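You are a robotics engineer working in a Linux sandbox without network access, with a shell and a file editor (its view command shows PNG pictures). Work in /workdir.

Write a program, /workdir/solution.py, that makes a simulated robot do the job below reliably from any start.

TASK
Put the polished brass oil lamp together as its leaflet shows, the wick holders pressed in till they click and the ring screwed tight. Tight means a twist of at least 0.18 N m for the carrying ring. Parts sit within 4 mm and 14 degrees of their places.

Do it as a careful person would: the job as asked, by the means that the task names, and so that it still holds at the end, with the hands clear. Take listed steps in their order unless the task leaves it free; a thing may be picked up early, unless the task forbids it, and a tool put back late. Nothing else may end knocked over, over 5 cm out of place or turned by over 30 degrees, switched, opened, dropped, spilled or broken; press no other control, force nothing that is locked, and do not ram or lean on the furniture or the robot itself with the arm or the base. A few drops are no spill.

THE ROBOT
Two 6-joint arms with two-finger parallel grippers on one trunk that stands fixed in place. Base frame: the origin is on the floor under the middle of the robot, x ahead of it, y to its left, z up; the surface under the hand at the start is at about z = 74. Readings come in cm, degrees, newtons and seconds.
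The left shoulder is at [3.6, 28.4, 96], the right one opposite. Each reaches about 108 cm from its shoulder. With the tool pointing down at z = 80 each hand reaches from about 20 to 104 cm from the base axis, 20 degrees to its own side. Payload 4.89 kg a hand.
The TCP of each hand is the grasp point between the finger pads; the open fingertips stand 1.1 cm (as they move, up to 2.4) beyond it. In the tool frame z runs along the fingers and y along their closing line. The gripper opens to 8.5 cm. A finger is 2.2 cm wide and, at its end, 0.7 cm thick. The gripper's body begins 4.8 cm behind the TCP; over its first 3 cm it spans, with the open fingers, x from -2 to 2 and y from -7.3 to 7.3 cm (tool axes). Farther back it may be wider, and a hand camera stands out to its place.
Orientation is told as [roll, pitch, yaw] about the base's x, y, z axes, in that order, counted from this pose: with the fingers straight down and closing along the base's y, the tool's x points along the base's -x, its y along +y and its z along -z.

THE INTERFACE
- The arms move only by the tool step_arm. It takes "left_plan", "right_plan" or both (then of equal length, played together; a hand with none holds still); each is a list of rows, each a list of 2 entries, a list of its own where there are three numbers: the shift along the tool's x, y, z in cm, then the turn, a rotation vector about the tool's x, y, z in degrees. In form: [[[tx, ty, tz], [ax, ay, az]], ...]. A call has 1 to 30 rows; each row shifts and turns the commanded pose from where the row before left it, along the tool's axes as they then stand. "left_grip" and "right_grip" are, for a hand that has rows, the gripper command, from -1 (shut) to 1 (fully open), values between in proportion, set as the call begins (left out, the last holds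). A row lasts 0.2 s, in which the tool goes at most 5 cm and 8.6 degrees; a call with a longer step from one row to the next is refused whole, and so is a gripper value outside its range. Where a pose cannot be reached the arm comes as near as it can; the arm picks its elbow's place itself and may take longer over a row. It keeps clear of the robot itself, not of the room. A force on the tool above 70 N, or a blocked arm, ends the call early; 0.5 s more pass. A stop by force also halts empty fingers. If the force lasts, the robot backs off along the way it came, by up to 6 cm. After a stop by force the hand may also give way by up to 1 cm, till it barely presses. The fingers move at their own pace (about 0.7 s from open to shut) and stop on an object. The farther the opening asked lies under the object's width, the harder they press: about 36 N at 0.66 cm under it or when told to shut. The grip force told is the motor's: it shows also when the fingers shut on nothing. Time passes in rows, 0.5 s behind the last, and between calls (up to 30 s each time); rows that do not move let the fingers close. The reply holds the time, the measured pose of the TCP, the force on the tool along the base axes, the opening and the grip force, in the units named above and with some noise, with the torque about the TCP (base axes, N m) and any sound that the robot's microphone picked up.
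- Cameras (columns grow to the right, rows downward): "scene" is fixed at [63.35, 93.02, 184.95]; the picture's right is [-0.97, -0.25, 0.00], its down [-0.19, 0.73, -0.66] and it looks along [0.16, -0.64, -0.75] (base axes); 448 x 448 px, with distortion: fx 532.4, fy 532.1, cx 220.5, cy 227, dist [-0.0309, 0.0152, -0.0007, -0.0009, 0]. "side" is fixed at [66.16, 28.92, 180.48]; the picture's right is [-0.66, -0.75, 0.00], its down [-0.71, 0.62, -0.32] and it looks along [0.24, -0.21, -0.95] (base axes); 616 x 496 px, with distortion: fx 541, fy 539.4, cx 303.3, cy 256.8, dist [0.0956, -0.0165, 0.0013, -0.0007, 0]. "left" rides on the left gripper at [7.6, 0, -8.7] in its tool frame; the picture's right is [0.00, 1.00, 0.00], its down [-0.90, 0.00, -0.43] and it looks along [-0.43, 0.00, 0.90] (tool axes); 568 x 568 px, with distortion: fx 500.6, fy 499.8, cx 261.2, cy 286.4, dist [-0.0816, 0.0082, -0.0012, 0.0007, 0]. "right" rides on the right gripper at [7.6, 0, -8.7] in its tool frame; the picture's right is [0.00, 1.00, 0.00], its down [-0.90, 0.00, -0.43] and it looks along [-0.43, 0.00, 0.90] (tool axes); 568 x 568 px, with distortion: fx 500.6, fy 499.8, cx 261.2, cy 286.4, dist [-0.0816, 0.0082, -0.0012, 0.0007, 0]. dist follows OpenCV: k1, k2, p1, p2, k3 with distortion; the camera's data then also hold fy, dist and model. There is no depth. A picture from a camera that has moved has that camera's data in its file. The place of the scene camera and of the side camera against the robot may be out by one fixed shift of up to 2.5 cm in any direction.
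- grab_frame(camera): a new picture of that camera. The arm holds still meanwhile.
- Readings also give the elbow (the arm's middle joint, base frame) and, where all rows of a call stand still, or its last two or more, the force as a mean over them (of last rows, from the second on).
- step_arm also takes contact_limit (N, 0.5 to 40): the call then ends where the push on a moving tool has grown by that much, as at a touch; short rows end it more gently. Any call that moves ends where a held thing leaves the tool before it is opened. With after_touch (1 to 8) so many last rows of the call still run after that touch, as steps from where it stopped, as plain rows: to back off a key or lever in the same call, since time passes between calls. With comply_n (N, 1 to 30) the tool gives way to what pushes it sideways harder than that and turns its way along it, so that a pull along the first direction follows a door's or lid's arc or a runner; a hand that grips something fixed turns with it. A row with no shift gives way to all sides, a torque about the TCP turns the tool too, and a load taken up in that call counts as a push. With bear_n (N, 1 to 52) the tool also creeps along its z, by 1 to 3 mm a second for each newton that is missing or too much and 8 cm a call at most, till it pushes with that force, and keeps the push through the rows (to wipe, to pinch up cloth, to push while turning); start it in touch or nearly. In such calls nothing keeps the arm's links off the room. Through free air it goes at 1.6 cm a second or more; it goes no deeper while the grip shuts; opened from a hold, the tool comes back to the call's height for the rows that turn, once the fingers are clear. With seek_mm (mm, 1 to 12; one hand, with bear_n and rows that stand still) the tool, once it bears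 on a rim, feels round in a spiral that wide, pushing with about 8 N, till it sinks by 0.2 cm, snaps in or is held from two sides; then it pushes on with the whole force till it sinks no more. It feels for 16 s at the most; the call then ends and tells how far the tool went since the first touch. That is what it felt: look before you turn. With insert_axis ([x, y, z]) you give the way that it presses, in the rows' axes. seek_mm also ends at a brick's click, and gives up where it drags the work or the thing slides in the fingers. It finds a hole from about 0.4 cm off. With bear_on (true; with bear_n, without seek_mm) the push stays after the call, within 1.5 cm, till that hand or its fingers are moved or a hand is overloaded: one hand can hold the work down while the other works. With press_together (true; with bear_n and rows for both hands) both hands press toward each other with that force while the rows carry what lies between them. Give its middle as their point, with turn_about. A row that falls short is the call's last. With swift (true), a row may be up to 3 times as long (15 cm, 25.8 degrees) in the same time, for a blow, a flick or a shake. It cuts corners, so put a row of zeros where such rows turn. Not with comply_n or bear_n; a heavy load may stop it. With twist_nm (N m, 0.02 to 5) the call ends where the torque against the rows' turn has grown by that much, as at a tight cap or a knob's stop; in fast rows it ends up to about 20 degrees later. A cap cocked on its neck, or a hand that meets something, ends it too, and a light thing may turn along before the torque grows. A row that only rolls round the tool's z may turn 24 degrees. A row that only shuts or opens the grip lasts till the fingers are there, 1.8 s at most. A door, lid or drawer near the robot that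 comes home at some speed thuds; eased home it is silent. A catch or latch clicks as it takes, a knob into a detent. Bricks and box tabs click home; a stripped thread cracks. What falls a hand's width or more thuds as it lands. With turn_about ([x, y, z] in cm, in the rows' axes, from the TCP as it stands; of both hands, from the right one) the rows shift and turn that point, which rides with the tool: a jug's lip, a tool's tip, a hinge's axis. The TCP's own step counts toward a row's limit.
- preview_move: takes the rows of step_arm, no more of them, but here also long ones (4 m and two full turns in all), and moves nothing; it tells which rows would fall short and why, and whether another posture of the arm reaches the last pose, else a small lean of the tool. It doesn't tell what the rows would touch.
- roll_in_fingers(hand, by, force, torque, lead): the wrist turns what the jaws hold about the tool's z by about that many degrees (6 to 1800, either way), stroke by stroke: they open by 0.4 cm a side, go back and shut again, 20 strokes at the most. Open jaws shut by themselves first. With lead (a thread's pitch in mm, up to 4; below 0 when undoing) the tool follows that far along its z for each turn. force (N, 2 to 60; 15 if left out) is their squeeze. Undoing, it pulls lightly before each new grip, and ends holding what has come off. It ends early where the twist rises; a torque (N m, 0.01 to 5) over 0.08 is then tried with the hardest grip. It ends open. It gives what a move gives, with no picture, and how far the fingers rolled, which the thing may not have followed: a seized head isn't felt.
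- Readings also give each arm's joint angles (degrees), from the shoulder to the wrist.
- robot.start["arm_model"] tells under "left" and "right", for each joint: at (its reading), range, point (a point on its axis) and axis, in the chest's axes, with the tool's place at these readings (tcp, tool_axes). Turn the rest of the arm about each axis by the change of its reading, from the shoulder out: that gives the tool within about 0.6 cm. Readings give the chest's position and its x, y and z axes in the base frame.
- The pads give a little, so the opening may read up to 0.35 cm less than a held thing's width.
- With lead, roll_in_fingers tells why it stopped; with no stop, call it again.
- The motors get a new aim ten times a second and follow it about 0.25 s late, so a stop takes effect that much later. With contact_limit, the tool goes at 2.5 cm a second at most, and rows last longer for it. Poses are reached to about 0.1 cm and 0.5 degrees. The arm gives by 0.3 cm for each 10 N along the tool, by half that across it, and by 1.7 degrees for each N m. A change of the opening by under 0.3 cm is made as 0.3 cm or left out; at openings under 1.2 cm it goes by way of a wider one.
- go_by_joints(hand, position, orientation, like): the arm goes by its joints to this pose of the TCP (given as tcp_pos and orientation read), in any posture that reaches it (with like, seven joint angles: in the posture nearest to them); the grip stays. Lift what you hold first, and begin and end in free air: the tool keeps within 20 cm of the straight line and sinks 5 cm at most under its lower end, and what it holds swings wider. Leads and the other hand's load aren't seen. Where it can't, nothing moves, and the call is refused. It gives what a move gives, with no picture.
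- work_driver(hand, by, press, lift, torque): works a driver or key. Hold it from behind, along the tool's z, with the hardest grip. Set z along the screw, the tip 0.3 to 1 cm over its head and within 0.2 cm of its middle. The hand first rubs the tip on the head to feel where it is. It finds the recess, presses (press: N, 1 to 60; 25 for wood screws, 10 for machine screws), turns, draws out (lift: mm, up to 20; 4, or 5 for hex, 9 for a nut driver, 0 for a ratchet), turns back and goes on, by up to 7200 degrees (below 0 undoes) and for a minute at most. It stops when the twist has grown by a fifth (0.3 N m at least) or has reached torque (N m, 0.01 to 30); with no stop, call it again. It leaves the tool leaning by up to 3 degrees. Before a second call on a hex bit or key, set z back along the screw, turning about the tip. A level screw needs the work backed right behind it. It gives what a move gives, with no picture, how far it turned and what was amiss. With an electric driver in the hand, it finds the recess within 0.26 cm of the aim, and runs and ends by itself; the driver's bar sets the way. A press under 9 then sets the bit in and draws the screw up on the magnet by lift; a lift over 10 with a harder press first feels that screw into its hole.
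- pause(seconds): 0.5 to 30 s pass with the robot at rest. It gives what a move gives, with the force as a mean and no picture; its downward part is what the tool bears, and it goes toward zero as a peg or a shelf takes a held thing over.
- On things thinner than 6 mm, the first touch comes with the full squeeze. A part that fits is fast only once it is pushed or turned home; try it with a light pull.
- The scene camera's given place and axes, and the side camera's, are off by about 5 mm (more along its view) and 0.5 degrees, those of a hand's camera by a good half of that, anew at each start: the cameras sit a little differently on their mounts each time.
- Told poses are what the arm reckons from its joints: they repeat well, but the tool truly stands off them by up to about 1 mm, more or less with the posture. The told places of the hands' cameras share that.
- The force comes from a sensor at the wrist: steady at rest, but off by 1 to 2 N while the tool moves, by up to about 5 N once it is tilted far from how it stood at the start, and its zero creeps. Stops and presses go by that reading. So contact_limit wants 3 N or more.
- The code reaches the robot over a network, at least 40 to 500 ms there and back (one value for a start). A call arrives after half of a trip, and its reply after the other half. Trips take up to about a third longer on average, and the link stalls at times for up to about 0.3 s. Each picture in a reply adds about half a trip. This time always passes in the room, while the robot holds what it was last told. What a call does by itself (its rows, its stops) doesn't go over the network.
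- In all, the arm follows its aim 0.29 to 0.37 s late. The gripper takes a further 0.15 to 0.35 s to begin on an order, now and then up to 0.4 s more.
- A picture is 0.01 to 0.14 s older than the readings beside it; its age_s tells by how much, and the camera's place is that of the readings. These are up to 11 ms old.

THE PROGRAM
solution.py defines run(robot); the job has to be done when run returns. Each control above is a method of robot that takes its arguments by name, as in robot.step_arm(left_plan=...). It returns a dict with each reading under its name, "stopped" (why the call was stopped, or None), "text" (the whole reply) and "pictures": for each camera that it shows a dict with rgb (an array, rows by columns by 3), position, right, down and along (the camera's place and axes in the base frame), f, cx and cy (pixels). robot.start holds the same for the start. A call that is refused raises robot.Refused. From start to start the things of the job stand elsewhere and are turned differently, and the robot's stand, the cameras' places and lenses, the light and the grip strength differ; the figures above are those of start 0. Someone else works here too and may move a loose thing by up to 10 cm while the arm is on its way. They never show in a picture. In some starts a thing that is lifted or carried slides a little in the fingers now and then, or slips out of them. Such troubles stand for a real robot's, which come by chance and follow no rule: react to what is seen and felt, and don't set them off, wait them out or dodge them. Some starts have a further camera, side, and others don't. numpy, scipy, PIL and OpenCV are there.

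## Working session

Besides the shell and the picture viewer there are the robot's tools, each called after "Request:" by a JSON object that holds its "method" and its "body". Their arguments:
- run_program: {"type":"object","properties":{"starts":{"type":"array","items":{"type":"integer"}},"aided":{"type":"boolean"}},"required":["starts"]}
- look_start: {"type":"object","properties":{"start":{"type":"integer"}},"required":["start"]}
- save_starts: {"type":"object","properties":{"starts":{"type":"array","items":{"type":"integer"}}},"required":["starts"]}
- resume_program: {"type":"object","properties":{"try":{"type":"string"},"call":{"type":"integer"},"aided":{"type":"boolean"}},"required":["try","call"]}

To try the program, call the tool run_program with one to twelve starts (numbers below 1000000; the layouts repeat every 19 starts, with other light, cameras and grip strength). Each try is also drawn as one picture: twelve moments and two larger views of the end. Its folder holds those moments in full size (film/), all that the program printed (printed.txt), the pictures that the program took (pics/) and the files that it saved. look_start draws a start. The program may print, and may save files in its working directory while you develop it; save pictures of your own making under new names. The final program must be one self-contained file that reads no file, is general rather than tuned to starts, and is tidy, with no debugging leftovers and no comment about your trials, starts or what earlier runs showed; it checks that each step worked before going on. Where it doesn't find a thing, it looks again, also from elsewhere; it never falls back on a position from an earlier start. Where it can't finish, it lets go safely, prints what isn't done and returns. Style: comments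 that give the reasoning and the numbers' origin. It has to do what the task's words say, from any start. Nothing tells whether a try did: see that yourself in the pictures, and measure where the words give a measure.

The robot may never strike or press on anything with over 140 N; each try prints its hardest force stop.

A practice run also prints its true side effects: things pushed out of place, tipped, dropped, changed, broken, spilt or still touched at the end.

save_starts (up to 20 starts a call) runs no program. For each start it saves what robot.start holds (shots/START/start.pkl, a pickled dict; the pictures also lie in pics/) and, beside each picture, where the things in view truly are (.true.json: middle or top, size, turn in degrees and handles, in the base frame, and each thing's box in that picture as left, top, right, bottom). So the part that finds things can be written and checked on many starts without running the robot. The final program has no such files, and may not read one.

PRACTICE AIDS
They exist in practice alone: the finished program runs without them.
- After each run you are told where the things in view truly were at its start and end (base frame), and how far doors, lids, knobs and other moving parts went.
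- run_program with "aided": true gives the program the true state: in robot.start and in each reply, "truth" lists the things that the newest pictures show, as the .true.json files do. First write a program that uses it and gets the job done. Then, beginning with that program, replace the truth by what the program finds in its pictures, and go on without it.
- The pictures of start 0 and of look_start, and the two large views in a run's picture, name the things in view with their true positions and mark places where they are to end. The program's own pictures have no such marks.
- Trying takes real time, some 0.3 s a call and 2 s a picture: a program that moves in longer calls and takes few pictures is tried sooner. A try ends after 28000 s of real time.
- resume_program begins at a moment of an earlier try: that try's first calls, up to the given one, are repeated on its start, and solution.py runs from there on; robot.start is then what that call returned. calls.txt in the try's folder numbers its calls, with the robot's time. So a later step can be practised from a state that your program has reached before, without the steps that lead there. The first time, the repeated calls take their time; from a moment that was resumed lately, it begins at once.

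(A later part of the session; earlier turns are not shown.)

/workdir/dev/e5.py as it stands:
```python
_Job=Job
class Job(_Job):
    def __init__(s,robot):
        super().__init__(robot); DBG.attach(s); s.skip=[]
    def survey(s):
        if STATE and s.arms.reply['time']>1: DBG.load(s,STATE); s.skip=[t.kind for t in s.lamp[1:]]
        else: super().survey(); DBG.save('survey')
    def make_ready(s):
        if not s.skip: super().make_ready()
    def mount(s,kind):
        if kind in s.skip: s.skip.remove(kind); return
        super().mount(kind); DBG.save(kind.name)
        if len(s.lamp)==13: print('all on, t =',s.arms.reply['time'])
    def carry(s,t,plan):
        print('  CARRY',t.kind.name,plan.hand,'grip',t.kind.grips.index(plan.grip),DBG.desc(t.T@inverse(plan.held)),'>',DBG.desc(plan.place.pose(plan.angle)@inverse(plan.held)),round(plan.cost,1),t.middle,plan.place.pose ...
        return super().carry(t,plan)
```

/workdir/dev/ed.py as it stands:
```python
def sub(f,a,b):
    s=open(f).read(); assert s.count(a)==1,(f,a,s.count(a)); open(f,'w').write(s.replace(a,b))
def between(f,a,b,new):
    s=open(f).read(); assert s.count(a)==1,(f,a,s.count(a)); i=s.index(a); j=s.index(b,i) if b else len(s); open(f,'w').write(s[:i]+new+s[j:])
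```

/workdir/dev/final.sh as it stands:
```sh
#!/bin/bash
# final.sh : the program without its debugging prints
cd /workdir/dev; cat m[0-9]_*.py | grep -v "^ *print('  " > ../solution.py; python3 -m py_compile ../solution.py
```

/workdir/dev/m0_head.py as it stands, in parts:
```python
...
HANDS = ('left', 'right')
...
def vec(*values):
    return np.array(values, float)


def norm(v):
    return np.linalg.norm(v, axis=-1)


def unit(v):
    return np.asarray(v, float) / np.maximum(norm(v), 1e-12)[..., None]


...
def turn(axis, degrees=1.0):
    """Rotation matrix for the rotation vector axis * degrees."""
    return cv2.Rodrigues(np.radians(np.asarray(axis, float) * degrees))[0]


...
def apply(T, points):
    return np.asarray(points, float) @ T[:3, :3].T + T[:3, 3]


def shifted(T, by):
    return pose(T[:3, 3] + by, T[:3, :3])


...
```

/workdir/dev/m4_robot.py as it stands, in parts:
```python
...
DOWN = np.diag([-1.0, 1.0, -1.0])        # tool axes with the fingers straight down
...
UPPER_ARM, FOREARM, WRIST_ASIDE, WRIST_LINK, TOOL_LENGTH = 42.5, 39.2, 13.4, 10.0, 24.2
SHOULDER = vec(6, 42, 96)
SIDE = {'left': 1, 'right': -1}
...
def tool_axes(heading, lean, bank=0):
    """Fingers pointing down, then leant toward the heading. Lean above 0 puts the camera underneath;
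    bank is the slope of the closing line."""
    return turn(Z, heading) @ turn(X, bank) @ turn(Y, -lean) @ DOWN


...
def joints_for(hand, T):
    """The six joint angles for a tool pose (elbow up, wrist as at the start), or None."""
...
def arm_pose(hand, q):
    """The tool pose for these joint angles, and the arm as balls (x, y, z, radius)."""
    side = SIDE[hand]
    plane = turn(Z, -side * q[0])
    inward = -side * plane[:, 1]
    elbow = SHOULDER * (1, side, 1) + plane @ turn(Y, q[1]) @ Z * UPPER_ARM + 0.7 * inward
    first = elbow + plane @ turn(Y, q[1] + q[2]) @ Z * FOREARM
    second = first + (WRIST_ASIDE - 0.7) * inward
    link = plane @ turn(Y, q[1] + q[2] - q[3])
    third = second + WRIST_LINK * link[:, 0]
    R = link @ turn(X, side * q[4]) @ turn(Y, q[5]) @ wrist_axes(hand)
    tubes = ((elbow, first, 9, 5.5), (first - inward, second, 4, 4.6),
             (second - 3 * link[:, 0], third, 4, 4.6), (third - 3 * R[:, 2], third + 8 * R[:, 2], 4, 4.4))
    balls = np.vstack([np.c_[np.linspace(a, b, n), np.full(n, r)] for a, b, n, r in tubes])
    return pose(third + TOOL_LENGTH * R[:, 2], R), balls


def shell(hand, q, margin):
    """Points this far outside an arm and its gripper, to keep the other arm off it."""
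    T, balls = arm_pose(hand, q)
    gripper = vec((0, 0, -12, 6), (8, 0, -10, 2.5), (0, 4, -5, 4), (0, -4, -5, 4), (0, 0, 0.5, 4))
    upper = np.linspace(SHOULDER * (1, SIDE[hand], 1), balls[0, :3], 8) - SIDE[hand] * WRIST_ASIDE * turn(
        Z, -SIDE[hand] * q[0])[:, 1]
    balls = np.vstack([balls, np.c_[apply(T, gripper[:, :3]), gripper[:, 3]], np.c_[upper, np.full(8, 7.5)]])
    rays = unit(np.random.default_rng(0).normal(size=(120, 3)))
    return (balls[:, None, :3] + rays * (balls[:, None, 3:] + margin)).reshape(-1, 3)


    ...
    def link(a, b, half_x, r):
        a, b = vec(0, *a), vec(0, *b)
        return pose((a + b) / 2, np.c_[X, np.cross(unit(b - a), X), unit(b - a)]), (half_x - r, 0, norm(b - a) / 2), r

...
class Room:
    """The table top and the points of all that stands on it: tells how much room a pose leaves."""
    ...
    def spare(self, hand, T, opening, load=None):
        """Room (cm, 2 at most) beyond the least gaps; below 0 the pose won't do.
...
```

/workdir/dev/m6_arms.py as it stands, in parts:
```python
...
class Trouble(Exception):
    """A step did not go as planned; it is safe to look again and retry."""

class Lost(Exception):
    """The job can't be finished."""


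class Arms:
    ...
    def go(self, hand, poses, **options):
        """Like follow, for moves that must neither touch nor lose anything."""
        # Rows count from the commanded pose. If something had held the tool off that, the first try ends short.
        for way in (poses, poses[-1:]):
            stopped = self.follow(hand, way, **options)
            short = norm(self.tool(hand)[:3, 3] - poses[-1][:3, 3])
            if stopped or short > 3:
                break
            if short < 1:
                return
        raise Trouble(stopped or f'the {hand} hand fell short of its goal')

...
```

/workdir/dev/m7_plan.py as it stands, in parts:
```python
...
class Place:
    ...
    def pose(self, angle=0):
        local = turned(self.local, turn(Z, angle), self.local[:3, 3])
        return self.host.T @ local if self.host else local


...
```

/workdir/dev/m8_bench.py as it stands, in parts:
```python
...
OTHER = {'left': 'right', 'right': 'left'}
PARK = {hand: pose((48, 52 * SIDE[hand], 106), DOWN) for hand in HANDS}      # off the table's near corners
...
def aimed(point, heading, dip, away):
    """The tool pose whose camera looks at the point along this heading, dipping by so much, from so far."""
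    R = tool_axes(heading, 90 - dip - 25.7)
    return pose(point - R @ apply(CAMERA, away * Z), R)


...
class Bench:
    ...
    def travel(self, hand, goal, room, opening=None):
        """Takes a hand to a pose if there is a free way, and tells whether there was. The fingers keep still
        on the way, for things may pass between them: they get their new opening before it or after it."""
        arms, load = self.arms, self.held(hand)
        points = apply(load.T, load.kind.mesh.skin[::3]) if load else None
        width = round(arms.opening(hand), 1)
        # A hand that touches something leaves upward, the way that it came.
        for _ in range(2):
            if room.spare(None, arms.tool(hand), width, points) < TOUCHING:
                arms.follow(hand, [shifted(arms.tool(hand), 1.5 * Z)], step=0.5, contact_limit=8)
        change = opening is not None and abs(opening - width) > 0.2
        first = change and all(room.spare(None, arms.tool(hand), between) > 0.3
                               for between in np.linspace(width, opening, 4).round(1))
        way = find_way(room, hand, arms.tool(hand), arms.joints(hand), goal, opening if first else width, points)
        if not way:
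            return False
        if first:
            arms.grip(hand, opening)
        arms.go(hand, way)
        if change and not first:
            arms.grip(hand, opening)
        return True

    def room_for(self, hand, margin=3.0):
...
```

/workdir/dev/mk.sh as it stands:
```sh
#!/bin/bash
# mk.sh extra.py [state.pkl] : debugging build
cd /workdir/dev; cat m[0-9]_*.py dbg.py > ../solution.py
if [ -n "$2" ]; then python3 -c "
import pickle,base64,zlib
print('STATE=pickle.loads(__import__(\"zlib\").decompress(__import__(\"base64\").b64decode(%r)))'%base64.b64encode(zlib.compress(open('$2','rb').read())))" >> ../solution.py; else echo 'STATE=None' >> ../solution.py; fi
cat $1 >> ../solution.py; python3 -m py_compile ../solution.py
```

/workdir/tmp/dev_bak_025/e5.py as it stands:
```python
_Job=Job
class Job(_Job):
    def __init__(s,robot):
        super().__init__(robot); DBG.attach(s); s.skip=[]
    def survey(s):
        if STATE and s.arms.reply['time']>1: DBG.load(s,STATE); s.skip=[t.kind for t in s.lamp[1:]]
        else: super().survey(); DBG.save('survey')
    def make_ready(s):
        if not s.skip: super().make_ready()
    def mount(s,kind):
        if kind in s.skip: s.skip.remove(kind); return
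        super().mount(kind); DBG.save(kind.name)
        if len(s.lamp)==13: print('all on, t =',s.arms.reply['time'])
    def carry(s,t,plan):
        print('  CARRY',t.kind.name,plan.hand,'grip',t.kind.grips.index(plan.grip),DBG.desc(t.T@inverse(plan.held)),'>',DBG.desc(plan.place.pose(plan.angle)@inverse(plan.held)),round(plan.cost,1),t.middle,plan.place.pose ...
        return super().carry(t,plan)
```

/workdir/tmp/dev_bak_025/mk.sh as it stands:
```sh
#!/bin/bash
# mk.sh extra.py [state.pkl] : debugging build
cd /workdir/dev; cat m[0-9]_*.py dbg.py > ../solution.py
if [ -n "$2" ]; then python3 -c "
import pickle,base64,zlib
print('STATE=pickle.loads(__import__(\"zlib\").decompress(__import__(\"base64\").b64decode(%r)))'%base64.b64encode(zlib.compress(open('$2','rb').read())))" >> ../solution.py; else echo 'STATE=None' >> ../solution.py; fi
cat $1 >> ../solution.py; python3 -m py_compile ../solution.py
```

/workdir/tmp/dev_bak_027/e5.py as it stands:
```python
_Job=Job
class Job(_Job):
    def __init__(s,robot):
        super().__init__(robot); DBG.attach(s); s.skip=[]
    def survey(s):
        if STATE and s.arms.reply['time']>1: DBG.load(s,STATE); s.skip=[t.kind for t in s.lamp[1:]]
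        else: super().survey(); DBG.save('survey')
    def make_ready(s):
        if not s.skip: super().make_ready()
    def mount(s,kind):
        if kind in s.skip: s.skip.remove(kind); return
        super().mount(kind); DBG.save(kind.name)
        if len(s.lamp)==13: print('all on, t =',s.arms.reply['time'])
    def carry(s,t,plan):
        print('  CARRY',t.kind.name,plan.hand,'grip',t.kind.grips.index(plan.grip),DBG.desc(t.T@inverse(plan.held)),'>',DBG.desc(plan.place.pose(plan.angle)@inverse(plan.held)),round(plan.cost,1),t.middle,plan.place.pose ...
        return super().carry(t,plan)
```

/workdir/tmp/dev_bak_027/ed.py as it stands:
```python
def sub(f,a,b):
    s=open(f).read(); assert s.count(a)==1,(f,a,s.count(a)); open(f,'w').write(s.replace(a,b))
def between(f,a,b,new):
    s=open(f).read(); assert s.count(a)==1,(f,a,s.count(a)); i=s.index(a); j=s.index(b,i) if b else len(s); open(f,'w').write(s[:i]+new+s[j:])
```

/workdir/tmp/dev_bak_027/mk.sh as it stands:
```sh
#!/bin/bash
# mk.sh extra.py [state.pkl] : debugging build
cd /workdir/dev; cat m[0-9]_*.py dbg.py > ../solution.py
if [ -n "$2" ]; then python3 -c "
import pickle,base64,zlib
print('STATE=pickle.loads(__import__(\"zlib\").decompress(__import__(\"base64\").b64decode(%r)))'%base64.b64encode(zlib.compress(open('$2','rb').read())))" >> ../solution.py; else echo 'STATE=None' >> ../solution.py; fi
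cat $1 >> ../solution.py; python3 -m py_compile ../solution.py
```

```bash
cd /workdir/dev; grep -v "seated" $(ls -d ../runs/*_start157 | tail -1)/log.txt | sed -n 1,26p | cut -c1-180; ./mk.sh e5.py
```

```text
#   RAKE right [ 97.04 -22.34  74.72] [ 97.56 -24.34  76.8 ] [ 93.31 -16.98  76.8 ] [ 0.26  0.   -0.97]
384 809.5 R 1 {'grip': -1.0} [84.05, 5.01, 92.91] h44 l78 F [-0.03, -1.4, -1.69] [0.19, -0.33, 0.08] 0.0  
385 810.5 R 1  [84.05, 5.01, 92.91] h44 l78 F [-0.05, -1.4, -1.72] [0.17, -0.31, 0.11] 0.0  
386 815.8 R 23  [97.5, -24.27, 81.74] h-59 l8 F [0.0, -0.8, 0.7] [0.09, 0.0, 0.03] 0.0  
387 822.0 R 27 {'contact_limit': 4} [97.66, -24.37, 76.54] h-59 l8 F [0.0, -0.3, 1.8] [0.04, -0.03, 0.02] 0.0  
388 828.5 R 29 {'contact_limit': 8} [93.3, -17.12, 76.55] h-59 l8 F [1.0, -2.7, 4.3] [0.07, 0.03, 0.04] 0.0  
389 830.0 R 4  [93.27, -17.05, 81.45] h-59 l8 F [0.1, -0.3, 0.1] [0.03, -0.02, -0.01] 0.0  
390 832.0 R 1 {'grip': 1.0} [93.27, -17.05, 81.46] h-59 l8 F [0.07, -0.32, -0.16] [0.01, -0.02, -0.01] 8.51  
391 834.5 R 9  [82.86, -15.09, 99.11] h0 l2 F [0.2, 0.6, -0.4] [-0.11, 0.02, -0.01] 8.51  
392 picture right OFF wick holder [ -1.2  -18.93   0.02] tilt -0 true [93.8, -14.9, 74.7] t90 y-73.0
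#   detected wick holder [ 93.73 -15.04  74.72] [1.]
393 837.6 R 10  [89.36, -24.41, 99.2] h70 l2 F [-0.5, 0.7, -0.2] [-0.1, -0.07, 0.0] 8.51  
394 picture right
#   detected wick holder [ 93.77 -15.02  74.72] [0.94 0.92]
#   RAKE right [ 92.6  -33.83  74.72] [ 93.58 -32.47  76.77] [ 89.33 -39.83  76.77] [ 0.07  0.25 -0.97]
395 839.8 R 1 {'grip': -1.0} [89.38, -24.39, 99.2] h70 l2 F [-0.3, 0.59, -0.11] [-0.13, -0.08, 0.0] 0.0  
396 840.7 R 1  [89.38, -24.39, 99.2] h70 l2 F [-0.34, 0.59, -0.1] [-0.09, -0.02, 0.01] 0.0  
397 842.8 R 7  [93.65, -32.47, 81.78] h75 l15 F [-0.4, 0.4, -0.1] [-0.07, -0.08, -0.01] 0.0  
398 849.1 R 28 {'contact_limit': 4} [93.69, -32.47, 76.62] h75 l15 F [-0.6, -0.3, 0.6] [0.03, -0.12, -0.01] 0.0 stopped in row 28 (right hand): TOUCH 
399 855.7 R 29 {'contact_limit': 8} [89.34, -39.74, 76.83] h75 l15 F [-0.4, 0.6, 0.1] [-0.05, -0.08, -0.01] 0.0  
400 857.2 R 4  [89.34, -39.76, 81.81] h75 l15 F [-0.5, -0.4, -0.7] [0.07, -0.12, -0.01] 0.0  
401 859.2 R 1 {'grip': 1.0} [89.34, -39.75, 81.85] h75 l15 F [-0.49, -0.51, -0.37] [0.1, -0.11, 0.0] 8.48  
402 862.1 R 11  [78.45, -41.13, 99.11] h0 l2 F [0.0, 0.2, -0.6] [-0.04, -0.02, -0.01] 8.48  
403 picture right OFF wick holder [ 4.07 26.18  0.02] tilt +0 true [89.7, -41.2, 74.7] t90 y-101.0
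#   detected wick holder [ 89.78 -41.22  74.72] [1.]
404 865.1 R 10  [84.93, -50.39, 99.12] h70 l2 F [-0.5, 0.7, 0.4] [-0.11, -0.08, 0.01] 8.48  
```

Request:
{"method": "run_program", "body": {"starts": [170,171,172,173,174,175,176,177,178,179,180,181], "aided": true}}

```text
start 170: the program ran to its end; ended at 1232 s after 517 calls; force stops 0; side effects: none; picture: runs/036_start170/film.png
truly, at the start (base frame, cm): baluster middle [77.2, 21.7, 76.3], turned 152.0 degrees; drip pan middle [90.5, 23.8, 74.9], turned -56.0 degrees; shade bracket middle [83.8, 45.9, 74.7], turned -67.0 degrees; oil font middle [95.2, -14.8, 75.8], turned 67.0 degrees; font lid middle [69.0, 30.8, 76.1], turned -67.0 degrees; lamp shade middle [90.0, -29.2, 78.6], turned -90.0 degrees; lamp shade middle [90.0, -34.8, 78.6], turned -90.0 degrees; wick holder middle [76.1, -0.2, 74.7], turned 38.0 degrees; wick holder middle [68.6, 8.8, 74.7], turned -64.0 degrees; wick holder middle [64.9, -17.7, 74.7], turned 104.0 degrees; wick holder middle [84.1, -31.7, 74.7], turned 156.0 degrees; carrying ring middle [82.2, -23.9, 74.9], turned -77.0 degrees
truly, at the end (base frame, cm): baluster middle [86.1, 4.9, 78.9], turned 137.0 degrees; drip pan middle [86.1, 4.9, 82.1], turned -74.0 degrees; shade bracket middle [86.0, 4.9, 83.7], turned 89.0 degrees; oil font middle [86.1, 4.9, 86.2], turned 89.0 degrees; font lid middle [86.1, 4.9, 90.1], turned -85.0 degrees; lamp shade middle [86.2, 12.5, 87.4], turned -91.0 degrees; lamp shade middle [85.9, -2.7, 87.4], turned -91.0 degrees; wick holder middle [82.0, 1.0, 88.5], turned -175.0 degrees; wick holder middle [90.2, 8.8, 88.6], turned 134.0 degrees; wick holder middle [90.0, 0.8, 88.6], turned -138.0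 degrees; wick holder middle [82.2, 9.0, 88.5], turned -156.0 degrees; carrying ring middle [86.1, 5.0, 94.9], turned 50.0 degrees
76 drip pan: stopped in row 6 (left hand): the held thing left the tool; the commanded pose is now the measured one
510 all on, t = 1210.5

start 171: the program ran to its end; ended at 1077 s after 507 calls; force stops 0; side effects: none; picture: runs/036_start171/film.png
truly, at the start (base frame, cm): baluster middle [75.8, 8.1, 76.3], turned -89.0 degrees; drip pan middle [87.3, 26.9, 74.9], turned 92.0 degrees; shade bracket middle [88.2, 45.2, 74.7], turned 58.0 degrees; oil font middle [92.2, -17.6, 75.8], turned -51.0 degrees; font lid middle [77.5, 40.2, 76.1], turned 122.0 degrees; lamp shade middle [90.0, -29.2, 78.6], turned -90.0 degrees; lamp shade middle [90.0, -34.8, 78.6], turned -90.0 degrees; wick holder middle [75.7, 19.2, 74.7], turned 57.0 degrees; wick holder middle [79.1, -34.2, 74.7], turned 119.0 degrees; wick holder middle [74.7, 1.5, 74.7], turned -101.0 degrees; wick holder middle [87.9, -6.0, 74.7], turned 154.0 degrees; carrying ring middle [78.0, -24.2, 74.9], turned 113.0 degrees
truly, at the end (base frame, cm): baluster middle [86.1, 5.0, 78.9], turned -88.0 degrees; drip pan middle [85.9, 5.0, 82.1], turned 78.0 degrees; shade bracket middle [85.9, 5.0, 83.7], turned -90.0 degrees; oil font middle [85.9, 5.0, 86.2], turned -91.0 degrees; font lid middle [85.9, 5.0, 90.1], turned 92.0 degrees; lamp shade middle [85.9, 12.6, 87.4], turned -90.0 degrees; lamp shade middle [85.8, -2.6, 87.4], turned -90.0 degrees; wick holder middle [90.0, 9.0, 88.6], turned 130.0 degrees; wick holder middle [89.9, 1.0, 88.6], turned -136.0 degrees; wick holder middle [82.0, 9.0, 88.5], turned 157.0 degrees; wick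 holder middle [81.9, 1.0, 88.5], turned -155.0 degrees; carrying ring middle [86.0, 5.0, 94.9], turned 51.0 degrees
500 all on, t = 1057.6

start 172: the program ran to its end; ended at 988 s after 484 calls; force stops 0; side effects: none; picture: runs/036_start172/film.png
truly, at the start (base frame, cm): baluster middle [73.5, 24.7, 76.3], turned -8.0 degrees; drip pan middle [89.0, 21.4, 74.9], turned 1.0 degrees; shade bracket middle [85.4, 36.3, 74.7], turned -161.0 degrees; oil font middle [65.3, -0.4, 75.8], turned 92.0 degrees; font lid middle [65.0, 23.9, 76.1], turned -167.0 degrees; lamp shade middle [85.0, -29.2, 78.6], turned -90.0 degrees; lamp shade middle [85.0, -34.8, 78.6], turned -90.0 degrees; wick holder middle [80.1, -5.0, 74.7], turned 43.0 degrees; wick holder middle [62.0, -22.2, 74.7], turned 87.0 degrees; wick holder middle [73.7, -7.0, 74.7], turned -65.0 degrees; wick holder middle [92.2, -19.5, 74.7], turned 153.0 degrees; carrying ring middle [82.5, -11.8, 74.9], turned -108.0 degrees; lamp foot middle [81.0, 5.0, 83.5], turned -90.0 degrees
truly, at the end (base frame, cm): baluster middle [81.1, 5.0, 78.9], turned -25.0 degrees; drip pan middle [81.1, 5.0, 82.1], turned -13.0 degrees; shade bracket middle [81.1, 5.0, 83.7], turned 90.0 degrees; oil font middle [81.1, 5.0, 86.2], turned 90.0 degrees; font lid middle [81.1, 5.1, 90.1], turned -179.0 degrees; lamp shade middle [81.1, 12.6, 87.4], turned -90.0 degrees; lamp shade middle [81.2, -2.5, 87.4], turned -89.0 degrees; wick holder middle [77.1, 9.0, 88.5], turned -160.0 degrees; wick holder middle [85.1, 1.0, 88.6], turned -135.0 degrees; wick holder middle [85.1, 9.0, 88.6], turned 131.0 degrees; wick holder middle [77.1, 1.0, 88.6], turned 179.0 degrees; carrying ring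 middle [81.0, 4.9, 94.9], turned -135.0 degrees
477 all on, t = 970.0

start 173: the program ran to its end; ended at 1204 s after 482 calls; force stops 0; side effects: none; picture: runs/036_start173/film.png
truly, at the start (base frame, cm): baluster middle [63.4, 15.0, 76.3], turned -5.0 degrees; drip pan middle [77.7, 32.7, 74.9], turned 90.0 degrees; shade bracket middle [81.9, 49.3, 74.7], turned -25.0 degrees; oil font middle [87.2, -0.5, 75.8], turned -91.0 degrees; font lid middle [67.8, 47.5, 76.1], turned -121.0 degrees; lamp shade middle [85.0, -19.2, 78.6], turned -90.0 degrees; lamp shade middle [85.0, -24.8, 78.6], turned -90.0 degrees; wick holder middle [95.9, 10.4, 74.7], turned 146.0 degrees; wick holder middle [68.9, 11.1, 74.7], turned 70.0 degrees; wick holder middle [67.9, 20.9, 74.7], turned 6.0 degrees; wick holder middle [82.4, -12.7, 74.7], turned 90.0 degrees; carrying ring middle [74.1, 0.1, 74.9], turned -68.0 degrees; lamp foot middle [81.0, 15.0, 83.5], turned -90.0 degrees
truly, at the end (base frame, cm): baluster middle [81.0, 15.0, 78.9], turned -3.0 degrees; drip pan middle [80.9, 15.0, 82.1], turned 76.0 degrees; shade bracket middle [81.0, 15.0, 83.7], turned -89.0 degrees; oil font middle [81.0, 15.0, 86.2], turned -179.0 degrees; font lid middle [80.9, 15.0, 90.1], turned -151.0 degrees; lamp shade middle [81.1, 7.4, 87.4], turned -89.0 degrees; lamp shade middle [80.8, 22.5, 87.4], turned -89.0 degrees; wick holder middle [85.0, 19.0, 88.6], turned 140.0 degrees; wick holder middle [77.0, 18.9, 88.5], turned 82.0 degrees; wick holder middle [77.1, 10.9, 88.6], turned -179.0 degrees; wick holder middle [85.1, 11.1, 88.6], turned -136.0 degrees; carrying ring middle [81.0, 15.0, 94.9], turned 53.0 degrees
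475 all on, t = 1180.4

start 174: the program ran to its end; ended at 1108 s after 484 calls; force stops 0; side effects: none; picture: runs/036_start174/film.png
truly, at the start (base frame, cm): baluster middle [74.9, 33.6, 76.3], turned 36.0 degrees; drip pan middle [92.0, 32.2, 74.9], turned -119.0 degrees; shade bracket middle [62.2, 42.3, 74.7], turned -103.0 degrees; oil font middle [90.4, -13.7, 75.8], turned 15.0 degrees; font lid middle [68.8, 11.0, 76.1], turned 116.0 degrees; lamp shade middle [85.0, -24.2, 78.6], turned -90.0 degrees; lamp shade middle [85.0, -29.8, 78.6], turned -90.0 degrees; wick holder middle [81.0, -15.2, 74.7], turned -15.0 degrees; wick holder middle [75.0, -7.4, 74.7], turned 98.0 degrees; wick holder middle [64.5, -25.0, 74.7], turned 88.0 degrees; wick holder middle [71.6, -4.3, 74.7], turned 91.0 degrees; carrying ring middle [61.0, 21.2, 74.9], turned 68.0 degrees; lamp foot middle [81.0, 10.0, 83.5], turned -90.0 degrees
truly, at the end (base frame, cm): baluster middle [81.1, 10.1, 78.9], turned 20.0 degrees; drip pan middle [81.1, 10.1, 82.1], turned -135.0 degrees; shade bracket middle [81.0, 10.0, 83.7], turned -90.0 degrees; oil font middle [81.0, 10.0, 86.2], turned 0.0 degrees; font lid middle [81.1, 10.0, 90.1], turned 116.0 degrees; lamp shade middle [81.0, 2.5, 87.4], turned -90.0 degrees; lamp shade middle [80.9, 17.6, 87.4], turned -89.0 degrees; wick holder middle [85.0, 6.1, 88.6], turned -135.0 degrees; wick holder middle [77.0, 14.0, 88.5], turned 180.0 degrees; wick holder middle [77.0, 6.0, 88.5], turned -119.0 degrees; wick holder middle [85.0, 14.1, 88.6], turned 128.0 degrees; carrying ring middle [81.1, 10.1, 94.9], turned 53.0 degrees
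477 all on, t = 1088.6

start 175: the program ran to its end; ended at 1117 s after 474 calls; force stops 0; side effects: none; picture: runs/036_start175/film.png
truly, at the start (base frame, cm): baluster middle [68.1, 51.3, 76.3], turned 77.0 degrees; drip pan middle [91.7, 33.3, 74.9], turned 171.0 degrees; shade bracket middle [90.9, 46.2, 74.7], turned -19.0 degrees; oil font middle [82.3, -2.9, 75.8], turned -6.0 degrees; font lid middle [82.0, 59.5, 76.1], turned 147.0 degrees; lamp shade middle [85.0, -19.2, 78.6], turned -90.0 degrees; lamp shade middle [85.0, -24.8, 78.6], turned -90.0 degrees; wick holder middle [92.9, -1.1, 74.7], turned -120.0 degrees; wick holder middle [64.8, 21.6, 74.7], turned -14.0 degrees; wick holder middle [79.2, -12.4, 74.7], turned -61.0 degrees; wick holder middle [61.8, -11.7, 74.7], turned -158.0 degrees; carrying ring middle [66.6, 4.8, 74.9], turned -161.0 degrees; lamp foot middle [81.0, 15.0, 83.5], turned -90.0 degrees
truly, at the end (base frame, cm): baluster middle [81.1, 14.9, 78.9], turned 49.0 degrees; drip pan middle [81.1, 15.0, 82.1], turned 158.0 degrees; shade bracket middle [81.0, 14.9, 83.7], turned -88.0 degrees; oil font middle [81.0, 15.0, 86.2], turned 2.0 degrees; font lid middle [81.0, 14.9, 90.1], turned 105.0 degrees; lamp shade middle [80.7, 22.6, 87.4], turned -88.0 degrees; lamp shade middle [81.3, 7.3, 87.4], turned -87.0 degrees; wick holder middle [76.9, 18.8, 88.5], turned -147.0 degrees; wick holder middle [85.2, 11.1, 88.6], turned -135.0 degrees; wick holder middle [77.2, 10.8, 88.6], turned -149.0 degrees; wick holder middle [84.9, 19.1, 88.6], turned 137.0 degrees; carrying ring middle [81.0, 14.9, 94.9], turned -125.0 degrees
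467 all on, t = 1092.9

start 176: the program ran to its end; ended at 1044 s after 476 calls; force stops 0; side effects: none; picture: runs/036_start176/film.png
truly, at the start (base frame, cm): baluster middle [65.6, 25.1, 76.3], turned 5.0 degrees; drip pan middle [78.6, 27.1, 74.9], turned 49.0 degrees; shade bracket middle [71.4, 40.3, 74.7], turned 179.0 degrees; oil font middle [87.2, -4.7, 75.8], turned 22.0 degrees; font lid middle [64.0, 18.3, 76.1], turned -77.0 degrees; lamp shade middle [85.0, -24.2, 78.6], turned -90.0 degrees; lamp shade middle [85.0, -29.8, 78.6], turned -90.0 degrees; wick holder middle [97.0, -22.3, 74.7], turned -156.0 degrees; wick holder middle [61.8, -7.6, 74.7], turned 136.0 degrees; wick holder middle [83.9, -15.2, 74.7], turned 128.0 degrees; wick holder middle [92.5, -33.8, 74.7], turned -13.0 degrees; carrying ring middle [94.6, 19.4, 74.9], turned 152.0 degrees; lamp foot middle [81.0, 10.0, 83.5], turned -90.0 degrees
truly, at the end (base frame, cm): baluster middle [81.1, 10.0, 78.9], turned 6.0 degrees; drip pan middle [81.1, 10.0, 82.1], turned 34.0 degrees; shade bracket middle [81.1, 10.0, 83.7], turned 89.0 degrees; oil font middle [81.1, 10.0, 86.2], turned 0.0 degrees; font lid middle [81.1, 10.1, 90.1], turned -82.0 degrees; lamp shade middle [81.0, 2.4, 87.4], turned -90.0 degrees; lamp shade middle [81.2, 17.7, 87.4], turned -90.0 degrees; wick holder middle [77.0, 6.1, 88.5], turned -120.0 degrees; wick holder middle [85.1, 14.0, 88.6], turned 135.0 degrees; wick holder middle [85.0, 6.0, 88.6], turned -136.0 degrees; wick holder middle [77.1, 14.1, 88.5], turned 179.0 degrees; carrying ring middle [81.1, 10.0, 94.9], turned 52.0 degrees
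469 all on, t = 1025.0

start 177: the program ran to its end; ended at 1025 s after 479 calls; force stops 0; side effects: none; picture: runs/036_start177/film.png
truly, at the start (base frame, cm): baluster middle [91.8, 9.4, 76.3], turned 120.0 degrees; drip pan middle [73.6, 24.1, 74.9], turned -105.0 degrees; shade bracket middle [91.5, 40.7, 74.7], turned -91.0 degrees; oil font middle [72.1, -41.0, 75.8], turned 161.0 degrees; font lid middle [101.7, 26.9, 76.1], turned -119.0 degrees; lamp shade middle [85.0, -29.2, 78.6], turned -90.0 degrees; lamp shade middle [85.0, -34.8, 78.6], turned -90.0 degrees; wick holder middle [67.4, -5.0, 74.7], turned -52.0 degrees; wick holder middle [61.8, -16.6, 74.7], turned 31.0 degrees; wick holder middle [82.8, -13.8, 74.7], turned -91.0 degrees; wick holder middle [67.1, 5.9, 74.7], turned -17.0 degrees; carrying ring middle [82.8, -6.6, 74.9], turned 139.0 degrees; lamp foot middle [81.0, 5.0, 83.5], turned -90.0 degrees
truly, at the end (base frame, cm): baluster middle [81.1, 5.0, 78.9], turned 118.0 degrees; drip pan middle [81.1, 5.0, 82.1], turned -121.0 degrees; shade bracket middle [81.1, 5.1, 83.7], turned -91.0 degrees; oil font middle [81.1, 5.1, 86.2], turned 179.0 degrees; font lid middle [81.1, 5.1, 90.1], turned -136.0 degrees; lamp shade middle [81.2, 12.7, 87.4], turned -91.0 degrees; lamp shade middle [80.9, -2.6, 87.4], turned -91.0 degrees; wick holder middle [77.1, 9.1, 88.6], turned 130.0 degrees; wick holder middle [85.0, 1.0, 88.6], turned -137.0 degrees; wick holder middle [77.0, 1.1, 88.5], turned -168.0 degrees; wick holder middle [85.1, 9.0, 88.6], turned 133.0 degrees; carrying ring middle [81.1, 5.1, 94.9], turned 49.0 degrees
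472 all on, t = 1007.6

start 178: the program ran to its end; ended at 1160 s after 498 calls; force stops 0; side effects: none; picture: runs/036_start178/film.png
truly, at the start (base frame, cm): baluster middle [96.9, 49.1, 76.3], turned -29.0 degrees; drip pan middle [83.6, 36.2, 74.9], turned -9.0 degrees; shade bracket middle [61.2, 33.2, 74.7], turned 92.0 degrees; oil font middle [86.6, -10.2, 75.8], turned -100.0 degrees; font lid middle [69.4, 38.7, 76.1], turned -97.0 degrees; lamp shade middle [85.0, -24.2, 78.6], turned -90.0 degrees; lamp shade middle [85.0, -29.8, 78.6], turned -90.0 degrees; wick holder middle [70.7, 11.7, 74.7], turned -90.0 degrees; wick holder middle [67.9, 4.5, 74.7], turned 127.0 degrees; wick holder middle [74.7, -25.7, 74.7], turned 135.0 degrees; wick holder middle [75.2, 0.4, 74.7], turned 158.0 degrees; carrying ring middle [65.8, -29.2, 74.9], turned 6.0 degrees; lamp foot middle [81.0, 10.0, 83.5], turned -90.0 degrees
truly, at the end (base frame, cm): baluster middle [81.1, 10.1, 78.9], turned -60.0 degrees; drip pan middle [81.0, 10.1, 82.1], turned -23.0 degrees; shade bracket middle [81.1, 10.1, 83.7], turned 90.0 degrees; oil font middle [81.1, 10.1, 86.2], turned -91.0 degrees; font lid middle [81.0, 10.1, 90.1], turned -125.0 degrees; lamp shade middle [81.1, 2.5, 87.4], turned -90.0 degrees; lamp shade middle [81.1, 17.7, 87.4], turned -90.0 degrees; wick holder middle [77.1, 14.1, 88.5], turned 142.0 degrees; wick holder middle [85.1, 14.1, 88.6], turned 132.0 degrees; wick holder middle [85.0, 6.1, 88.6], turned -122.0 degrees; wick holder middle [77.0, 6.1, 88.5], turned -131.0 degrees; carrying ring middle [81.1, 10.1, 94.9], turned 53.0 degrees
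491 all on, t = 1141.0

start 179: the program ran to its end; ended at 1021 s after 501 calls; force stops 0; side effects: none; picture: runs/036_start179/film.png
truly, at the start (base frame, cm): baluster middle [67.8, 26.6, 76.3], turned -121.0 degrees; drip pan middle [85.6, 25.8, 74.9], turned -89.0 degrees; shade bracket middle [86.9, 38.0, 74.7], turned 172.0 degrees; oil font middle [88.4, -6.6, 75.8], turned -32.0 degrees; font lid middle [62.2, 43.8, 76.1], turned 164.0 degrees; lamp shade middle [85.0, -24.2, 78.6], turned -90.0 degrees; lamp shade middle [85.0, -29.8, 78.6], turned -90.0 degrees; wick holder middle [92.7, 7.9, 74.7], turned 2.0 degrees; wick holder middle [77.4, -38.9, 74.7], turned 151.0 degrees; wick holder middle [84.2, -17.6, 74.7], turned -143.0 degrees; wick holder middle [70.8, 0.0, 74.7], turned 158.0 degrees; carrying ring middle [70.9, -30.8, 74.9], turned -41.0 degrees; lamp foot middle [81.0, 10.0, 83.5], turned -90.0 degrees
truly, at the end (base frame, cm): baluster middle [81.1, 9.9, 78.9], turned -138.0 degrees; drip pan middle [81.0, 10.0, 82.1], turned -106.0 degrees; shade bracket middle [81.0, 10.0, 83.7], turned 89.0 degrees; oil font middle [81.1, 9.9, 86.2], turned -1.0 degrees; font lid middle [81.1, 10.0, 90.1], turned 134.0 degrees; lamp shade middle [80.9, 2.4, 87.4], turned -90.0 degrees; lamp shade middle [81.1, 17.7, 87.4], turned -90.0 degrees; wick holder middle [77.1, 14.0, 88.5], turned 154.0 degrees; wick holder middle [85.0, 5.9, 88.6], turned -136.0 degrees; wick holder middle [77.0, 6.0, 88.5], turned -113.0 degrees; wick holder middle [85.1, 13.9, 88.6], turned 133.0 degrees; carrying ring middle [81.1, 10.0, 94.9], turned 51.0 degrees
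494 all on, t = 1003.1

start 180: the program ran to its end; ended at 1059 s after 509 calls; force stops 0; side effects: none; picture: runs/036_start180/film.png
truly, at the start (base frame, cm): baluster middle [66.4, 6.3, 76.3], turned -85.0 degrees; drip pan middle [95.8, 34.8, 74.9], turned -135.0 degrees; shade bracket middle [72.2, 46.9, 74.7], turned -179.0 degrees; oil font middle [81.1, -12.3, 75.8], turned 59.0 degrees; font lid middle [66.7, 28.6, 76.1], turned -176.0 degrees; lamp shade middle [85.0, -29.2, 78.6], turned -90.0 degrees; lamp shade middle [85.0, -34.8, 78.6], turned -90.0 degrees; wick holder middle [69.8, 13.8, 74.7], turned -12.0 degrees; wick holder middle [64.6, -5.3, 74.7], turned -109.0 degrees; wick holder middle [93.2, -30.8, 74.7], turned 37.0 degrees; wick holder middle [63.2, -31.9, 74.7], turned -128.0 degrees; carrying ring middle [84.3, 20.8, 74.9], turned 160.0 degrees; lamp foot middle [81.0, 5.0, 83.5], turned -90.0 degrees
truly, at the end (base frame, cm): baluster middle [80.9, 5.0, 78.9], turned -99.0 degrees; drip pan middle [80.9, 5.0, 82.1], turned -136.0 degrees; shade bracket middle [81.0, 5.0, 83.7], turned 90.0 degrees; oil font middle [81.0, 5.0, 86.2], turned 90.0 degrees; font lid middle [81.0, 5.1, 90.1], turned 165.0 degrees; lamp shade middle [81.0, -2.6, 87.4], turned -90.0 degrees; lamp shade middle [81.0, 12.6, 87.4], turned -90.0 degrees; wick holder middle [77.1, 9.1, 88.6], turned 129.0 degrees; wick holder middle [85.1, 9.0, 88.6], turned 136.0 degrees; wick holder middle [77.0, 1.1, 88.5], turned -155.0 degrees; wick holder middle [85.0, 1.0, 88.5], turned -137.0 degrees; carrying ring middle [81.0, 5.1, 94.9], turned 49.0 degrees
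41 baluster: it is not where it was
78 drip pan: the left hand fell short of its goal
79 drip pan: the left hand fell short of its goal
80 drip pan: the left hand fell short of its goal
81 drip pan: the left hand fell short of its goal
82 drip pan: the left hand fell short of its goal
83 drip pan: the left hand fell short of its goal
502 all on, t = 1041.0

start 181: the program ran to its end; ended at 1167 s after 513 calls; force stops 0; side effects: none; picture: runs/036_start181/film.png
truly, at the start (base frame, cm): baluster middle [70.4, 12.2, 76.3], turned 93.0 degrees; drip pan middle [89.0, 31.6, 74.9], turned -65.0 degrees; shade bracket middle [90.3, 55.3, 74.7], turned 70.0 degrees; oil font middle [85.3, -9.4, 75.8], turned -157.0 degrees; font lid middle [73.9, 40.3, 76.1], turned 114.0 degrees; lamp shade middle [90.0, -19.2, 78.6], turned -90.0 degrees; lamp shade middle [90.0, -24.8, 78.6], turned -90.0 degrees; wick holder middle [80.1, -27.8, 74.7], turned -156.0 degrees; wick holder middle [98.9, 9.2, 74.7], turned 17.0 degrees; wick holder middle [66.4, 26.7, 74.7], turned -77.0 degrees; wick holder middle [66.5, -18.9, 74.7], turned 35.0 degrees; carrying ring middle [67.8, -2.0, 74.9], turned 172.0 degrees; lamp foot middle [86.0, 15.0, 83.5], turned -90.0 degrees
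truly, at the end (base frame, cm): baluster middle [86.1, 14.9, 78.9], turned 97.0 degrees; drip pan middle [86.1, 15.1, 82.1], turned -78.0 degrees; shade bracket middle [86.0, 15.0, 83.7], turned -87.0 degrees; oil font middle [86.0, 15.0, 86.2], turned -176.0 degrees; font lid middle [86.0, 15.0, 90.1], turned 87.0 degrees; lamp shade middle [85.6, 22.6, 87.4], turned -87.0 degrees; lamp shade middle [86.5, 7.5, 87.4], turned -86.0 degrees; wick holder middle [82.3, 10.8, 88.6], turned -162.0 degrees; wick holder middle [81.8, 18.8, 88.5], turned -159.0 degrees; wick holder middle [89.8, 19.3, 88.6], turned 140.0 degrees; wick holder middle [90.3, 11.3, 88.6], turned -133.0 degrees; carrying ring middle [86.0, 15.0, 94.9], turned 56.0 degrees
505 all on, t = 1143.1
```

```bash
cd /workdir/dev; sed -n '/^66 /,/^88 /p' ../runs/036_start180/log.txt | cut -c1-330
```

```text
66 126.2 R 4 {'contact_limit': 6} [80.16, 4.82, 96.64] h15 l41 F [1.3, -0.1, -2.2] [-0.02, 0.11, 0.11] 3.47  
67 131.4 R 22 {'contact_limit': 6} [80.12, 4.81, 93.36] h15 l41 F [1.9, -0.1, -2.1] [-0.03, 0.16, 0.11] 3.47  
68 137.6 R 27 {'contact_limit': 6} [80.08, 4.78, 80.43] h15 l42 F [4.2, 2.4, -1.1] [0.01, 0.19, 0.17] 3.47  
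69 140.6 R 12 {'contact_limit': 6} [80.04, 4.83, 79.68] h15 l41 F [2.6, 0.1, 0.8] [0.08, 0.13, 0.16] 3.47 stopped in row 12 (right hand): TOUCH 
#   lowered [-0.12 -0.03  0.03] [1.3 0.2 3. ]
70 142.0 R 1 {'grip': 0.33} [80.04, 4.83, 79.68] h15 l41 F [1.99, -0.23, -0.12] [0.02, 0.11, 0.15] 5.63  
71 144.6 R 9  [80.16, 4.67, 97.64] h15 l41 F [2.2, -0.2, -0.8] [0.01, 0.14, 0.12] 5.63  
72 picture right
#   seated baluster [-0.  0.  0.] 0.0 0
73 148.1 L 13  [47.99, 51.97, 106.0] h0 l0 F [0.3, -0.2, 0.0] [0.04, 0.06, 0.0] 8.51  
74 149.7 R 1 {'grip': 1.0} [80.16, 4.67, 97.61] h15 l41 F [1.92, -0.69, -0.91] [0.06, 0.08, 0.16] 8.51  
75 152.3 R 9  [63.15, 17.57, 95.12] h-35 l34 F [1.9, -0.7, -0.2] [0.09, 0.15, 0.02] 8.51  
76 picture right
#   seated baluster [-0.01 -0.01 -0.07] 1.0 37
#   == state baluster at call 76
#   CARRY drip pan left grip 0 h1 l32 > h-15 l32 1.3 [95.84 34.98 74.9 ] [80.99  5.11 81.19]
77 155.5 L 1 {'grip': 0.06} [48.04, 51.96, 105.99] h-0 l-0 F [0.35, 0.0, 0.05] [-0.03, 0.06, -0.01] 4.51  
78 160.1 L 19  [93.88, 37.12, 84.55] h1 l30 F [-2.0, 2.2, -1.1] [-0.28, -0.35, -0.15] 4.51  ['left hand out of reach, approached as far as the arm can: row 19 (row 19: the arm would meet the other arm; short by 3.3 cm and 2.0 degrees)']
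# drip pan: the left hand fell short of its goal
#   CARRY drip pan left grip 0 h1 l40 > h-15 l40 1.3 [95.84 34.98 74.9 ] [80.99  5.11 81.19]
79 162.8 L 2  [93.87, 37.14, 84.56] h1 l30 F [-2.3, 2.3, -1.3] [-0.29, -0.41, -0.15] 4.51  ['left hand out of reach, approached as far as the arm can: row 1 (row 1: the arm would meet the other arm; short by 1.8 cm and 5.0 degrees)']
# drip pan: the left hand fell short of its goal
#   CARRY drip pan left grip 0 h1 l48 > h-15 l48 1.4 [95.84 34.98 74.9 ] [80.99  5.11 81.19]
80 166.0 L 3  [93.87, 37.14, 84.56] h1 l30 F [-2.1, 1.9, -1.4] [-0.24, -0.39, -0.12] 4.51  ['left hand out of reach, approached as far as the arm can: row 1 (row 1: the arm would meet the other arm; short by 1.5 cm and 6.0 degrees)']
# drip pan: the left hand fell short of its goal
#   CARRY drip pan left grip 0 h1 l32 > h-15 l32 2.0 [95.84 34.98 74.9 ] [80.99  5.11 81.19]
81 170.6 L 2  [93.87, 37.14, 84.56] h1 l30 F [-1.9, 2.3, -1.2] [-0.29, -0.35, -0.14] 4.51  ['left hand out of reach, approached as far as the arm can: row 1 (row 1: the arm would meet the other arm; short by 1.7 cm and 1.0 degrees)']
# drip pan: the left hand fell short of its goal
#   CARRY drip pan left grip 0 h1 l40 > h-15 l40 2.0 [95.84 34.98 74.9 ] [80.99  5.11 81.19]
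82 175.2 L 2  [93.87, 37.14, 84.56] h1 l30 F [-1.8, 2.2, -1.2] [-0.29, -0.34, -0.14] 4.51  ['left hand out of reach, approached as far as the arm can: row 1 (row 1: the arm would meet the other arm; short by 1.8 cm and 5.0 degrees)']
# drip pan: the left hand fell short of its goal
#   CARRY drip pan left grip 0 h1 l48 > h-15 l48 2.1 [95.84 34.98 74.9 ] [80.99  5.11 81.19]
83 180.6 L 3  [93.87, 37.14, 84.56] h1 l30 F [-2.0, 2.3, -1.5] [-0.29, -0.38, -0.15] 4.51  ['left hand out of reach, approached as far as the arm can: row 1 (row 1: the arm would meet the other arm; short by 1.5 cm and 6.0 degrees)']
# drip pan: the left hand fell short of its goal
#   CARRY drip pan left grip 0 h-104 l-24 > h-105 l-24 2.2 [95.84 34.98 74.9 ] [80.99  5.11 81.19]
84 189.2 L 18  [47.98, 52.0, 106.06] h0 l0 F [-0.1, 0.2, -0.3] [-0.03, 0.01, 0.0] 4.51  
85 196.1 R 30  [49.45, -51.19, 106.29] h-1 l-1 F [0.2, -0.6, -0.3] [0.09, 0.04, 0.0] 8.51  
86 197.0 R 1  [48.08, -51.91, 106.06] h0 l-0 F [0.6, -0.1, -0.4] [0.02, 0.08, 0.0] 8.51  
87 202.0 L 21  [95.63, 34.12, 82.24] h-104 l-24 F [-0.5, 0.0, 0.5] [-0.07, -0.08, -0.03] 4.51  
88 picture left
```

```bash
cd /workdir/dev; cat > t_arm.py <<'E'
from lib import *
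qr=joints_for('right',pose((63.15,17.57,95.12),tool_axes(-35,34))); ql=joints_for('left',pose((93.88,37.12,84.55),tool_axes(1,30)))
print(ql,qr)
def allb(hand,q):
    T,b=arm_pose(hand,q)
    g=vec((0, 0, -12, 6), (8, 0, -10, 2.5), (0, 4, -5, 4), (0, -4, -5, 4), (0, 0, 0.5, 4))
    upper = np.linspace(SHOULDER * (1, SIDE[hand], 1), b[0, :3], 8) - SIDE[hand] * WRIST_ASIDE * turn(Z, -SIDE[hand] * q[0])[:, 1]
    return np.vstack([b,np.c_[apply(T,g[:,:3]),g[:,3]],np.c_[upper,np.full(8,7.5)]])
A,B=allb('left',ql),allb('right',qr)
D=norm(A[:,None,:3]-B[None,:,:3])-A[:,3:]-B[:,3]
for i in range(len(A)): print(i,A[i],D[i].argmin(),B[D[i].argmin()],D[i].min().round(1))
E
python3 t_arm.py | awk '$NF<12'; grep -l "would meet" ../runs/0[2-3]*/log.txt; grep -h "out of reach" ../runs/0[2-3]*/log.txt | sed 's/.*(row [0-9]*: //; s/; short.*//' | sort | uniq -c
```

```text
1 [ 43.38  45.43 119.51   5.5 ] 17 [ 50.69  26.29 117.67   4.4 ] 10.7
2 [ 47.43  45.88 116.8    5.5 ] 17 [ 50.69  26.29 117.67   4.4 ] 10.0
3 [ 51.49  46.33 114.09   5.5 ] 17 [ 50.69  26.29 117.67   4.4 ] 10.5
11 [ 72.66  40.49 100.52   4.6 ] 23 [63.15 22.45 99.27  4.  ] 11.8
12 [ 73.16  35.95 100.52   4.6 ] 23 [63.15 22.45 99.27  4.  ] 8.3
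13 [70.58 35.67 99.03  4.6 ] 23 [63.15 22.45 99.27  4.  ] 6.6
14 [ 74.31  36.08 101.19   4.6 ] 23 [63.15 22.45 99.27  4.  ] 9.1
30 [ 26.51  30.39 110.98   7.5 ] 13 [ 43.11  16.   113.84   4.6 ] 10.0
31 [ 31.27  30.81 114.73   7.5 ] 12 [ 45.18  18.16 114.15   4.6 ] 6.7
32 [ 36.03  31.24 118.48   7.5 ] 17 [ 50.69  26.29 117.67   4.4 ] 3.6
33 [ 40.79  31.67 122.22   7.5 ] 17 [ 50.69  26.29 117.67   4.4 ] 0.2
../runs/036_start180/log.txt
      6 the arm would meet the other arm
```

```bash
cd /workdir/dev; python3 - <<'E'
from ed import *
sub('m4_robot.py',"""    elbow = SHOULDER * (1, side, 1) + plane @ turn(Y, q[1]) @ Z * UPPER_ARM + 0.7 * inward
""","""    upper = plane @ turn(Y, q[1]) @ Z * UPPER_ARM
    elbow = SHOULDER * (1, side, 1) + upper + 0.7 * inward
""")
sub('m4_robot.py',"""             (second - 3 * link[:, 0], third, 4, 4.6), (third - 3 * R[:, 2], third + 8 * R[:, 2], 4, 4.4))
""","""             (second - 3 * link[:, 0], third, 4, 4.6), (third - 3 * R[:, 2], third + 8 * R[:, 2], 4, 4.4),
             (elbow + WRIST_ASIDE * inward, elbow + WRIST_ASIDE * inward - upper / 2, 4, 7.5))
""")
between('m4_robot.py',"    upper = np.linspace(SHOULDER","    rays = unit(","""    balls = np.vstack([balls, np.c_[apply(T, gripper[:, :3]), gripper[:, 3]]])
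""")
sub('m6_arms.py','''class Lost(Exception):''','''class Short(Trouble):
    """The robot itself kept a hand from its goal."""


class Lost(Exception):''')
sub('m6_arms.py',"""        raise Trouble(stopped or f'the {hand} hand fell short of its goal')""","""        raise Trouble(stopped) if stopped else Short(f'the {hand} hand fell short of its goal')""")
sub('m8_bench.py',"""        arms.go(hand, way)
        if change""","""        try:
            arms.go(hand, way)
        except Short:
            return False
        if change""")
E
cat > t_arm2.py <<'E'
from lib import *
qr=joints_for('right',pose((63.15,17.57,95.12),tool_axes(-35,34)))
print(Room(0,shell('right',qr,3.0)).spare('left',pose((93.88,37.12,84.55),tool_axes(1,30)),8.5))
high=Room(94,np.zeros((1,3)))
for hand, ys in (('left', (12, 33, 54)), ('right', (2, -17, -36))):
    stops = [pose((x, y, 104), DOWN) for x, row in ((58, ys), (80, ys[::-1])) for y in row]
    for heading, dip in ((-70, 39), (60, 39), (0, 84)):
        T = aimed(vec(78, 18 * SIDE[hand], 75), heading, dip, 38); stops.append(shifted(T, max(101 - T[2, 3], 0) * Z))
    for T in stops:
        while joints_for(hand,T) is None: T=shifted(T,-X)
        b=arm_pose(hand,joints_for(hand,T))[1]; print(hand,T[:3,3],high.spare(hand,T,8.5),(b[-4:,2]-94-9).min().round(1))
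for h in HANDS: print(Room(0,shell(OTHER[h],joints_for(OTHER[h],PARK[OTHER[h]]),4.0)).spare(h,pose((70,-25*SIDE[h],82),DOWN),8.5))
E
python3 t_arm2.py; grep -n "arm_pose(" m*.py
```

```text
-2.1205164123700553
left [ 58.  12. 104.] 2.0 13.6
left [ 58.  33. 104.] 2.0 14.2
left [ 58.  54. 104.] 2.0 14.2
left [ 80.  54. 104.] 2.0 10.3
left [ 80.  33. 104.] 2.0 10.5
left [ 80.  12. 104.] 2.0 8.3
left [ 71.52  35.8  101.  ] 2.0 13.1
left [ 68.53   1.6  101.  ] 2.0 9.9
left [ 78.25  18.   102.04] 2.0 5.0
right [ 58.   2. 104.] 2.0 12.2
right [ 58. -17. 104.] 2.0 13.9
right [ 58. -36. 104.] 2.0 14.2
right [ 80. -36. 104.] 2.0 10.6
right [ 80. -17. 104.] 2.0 9.1
right [ 79.   2. 104.] 2.0 4.1
right [ 71.52  -0.2  101.  ] 2.0 7.9
right [ 68.53 -34.4  101.  ] 2.0 13.7
right [ 78.25 -18.   102.04] 2.0 5.0
-9.0
-9.0
m4_robot.py:49:def arm_pose(hand, q):
m4_robot.py:70:    T, balls = arm_pose(hand, q)
m4_robot.py:143:        balls = arm_pose(hand, q)[1]
m6_arms.py:129:    fine = [arm_pose(hand, q)[0] for q in np.linspace(q0, q1, 9)]
m6_arms.py:132:    return [arm_pose(hand, q)[0] for q in np.linspace(q0, q1, int(np.ceil(8 * way)) + 1)[1:]]
```

```bash
cd /workdir/dev; ./final.sh; python3 lint.py; ./mk.sh e5.py
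```

```text
unused def run
```

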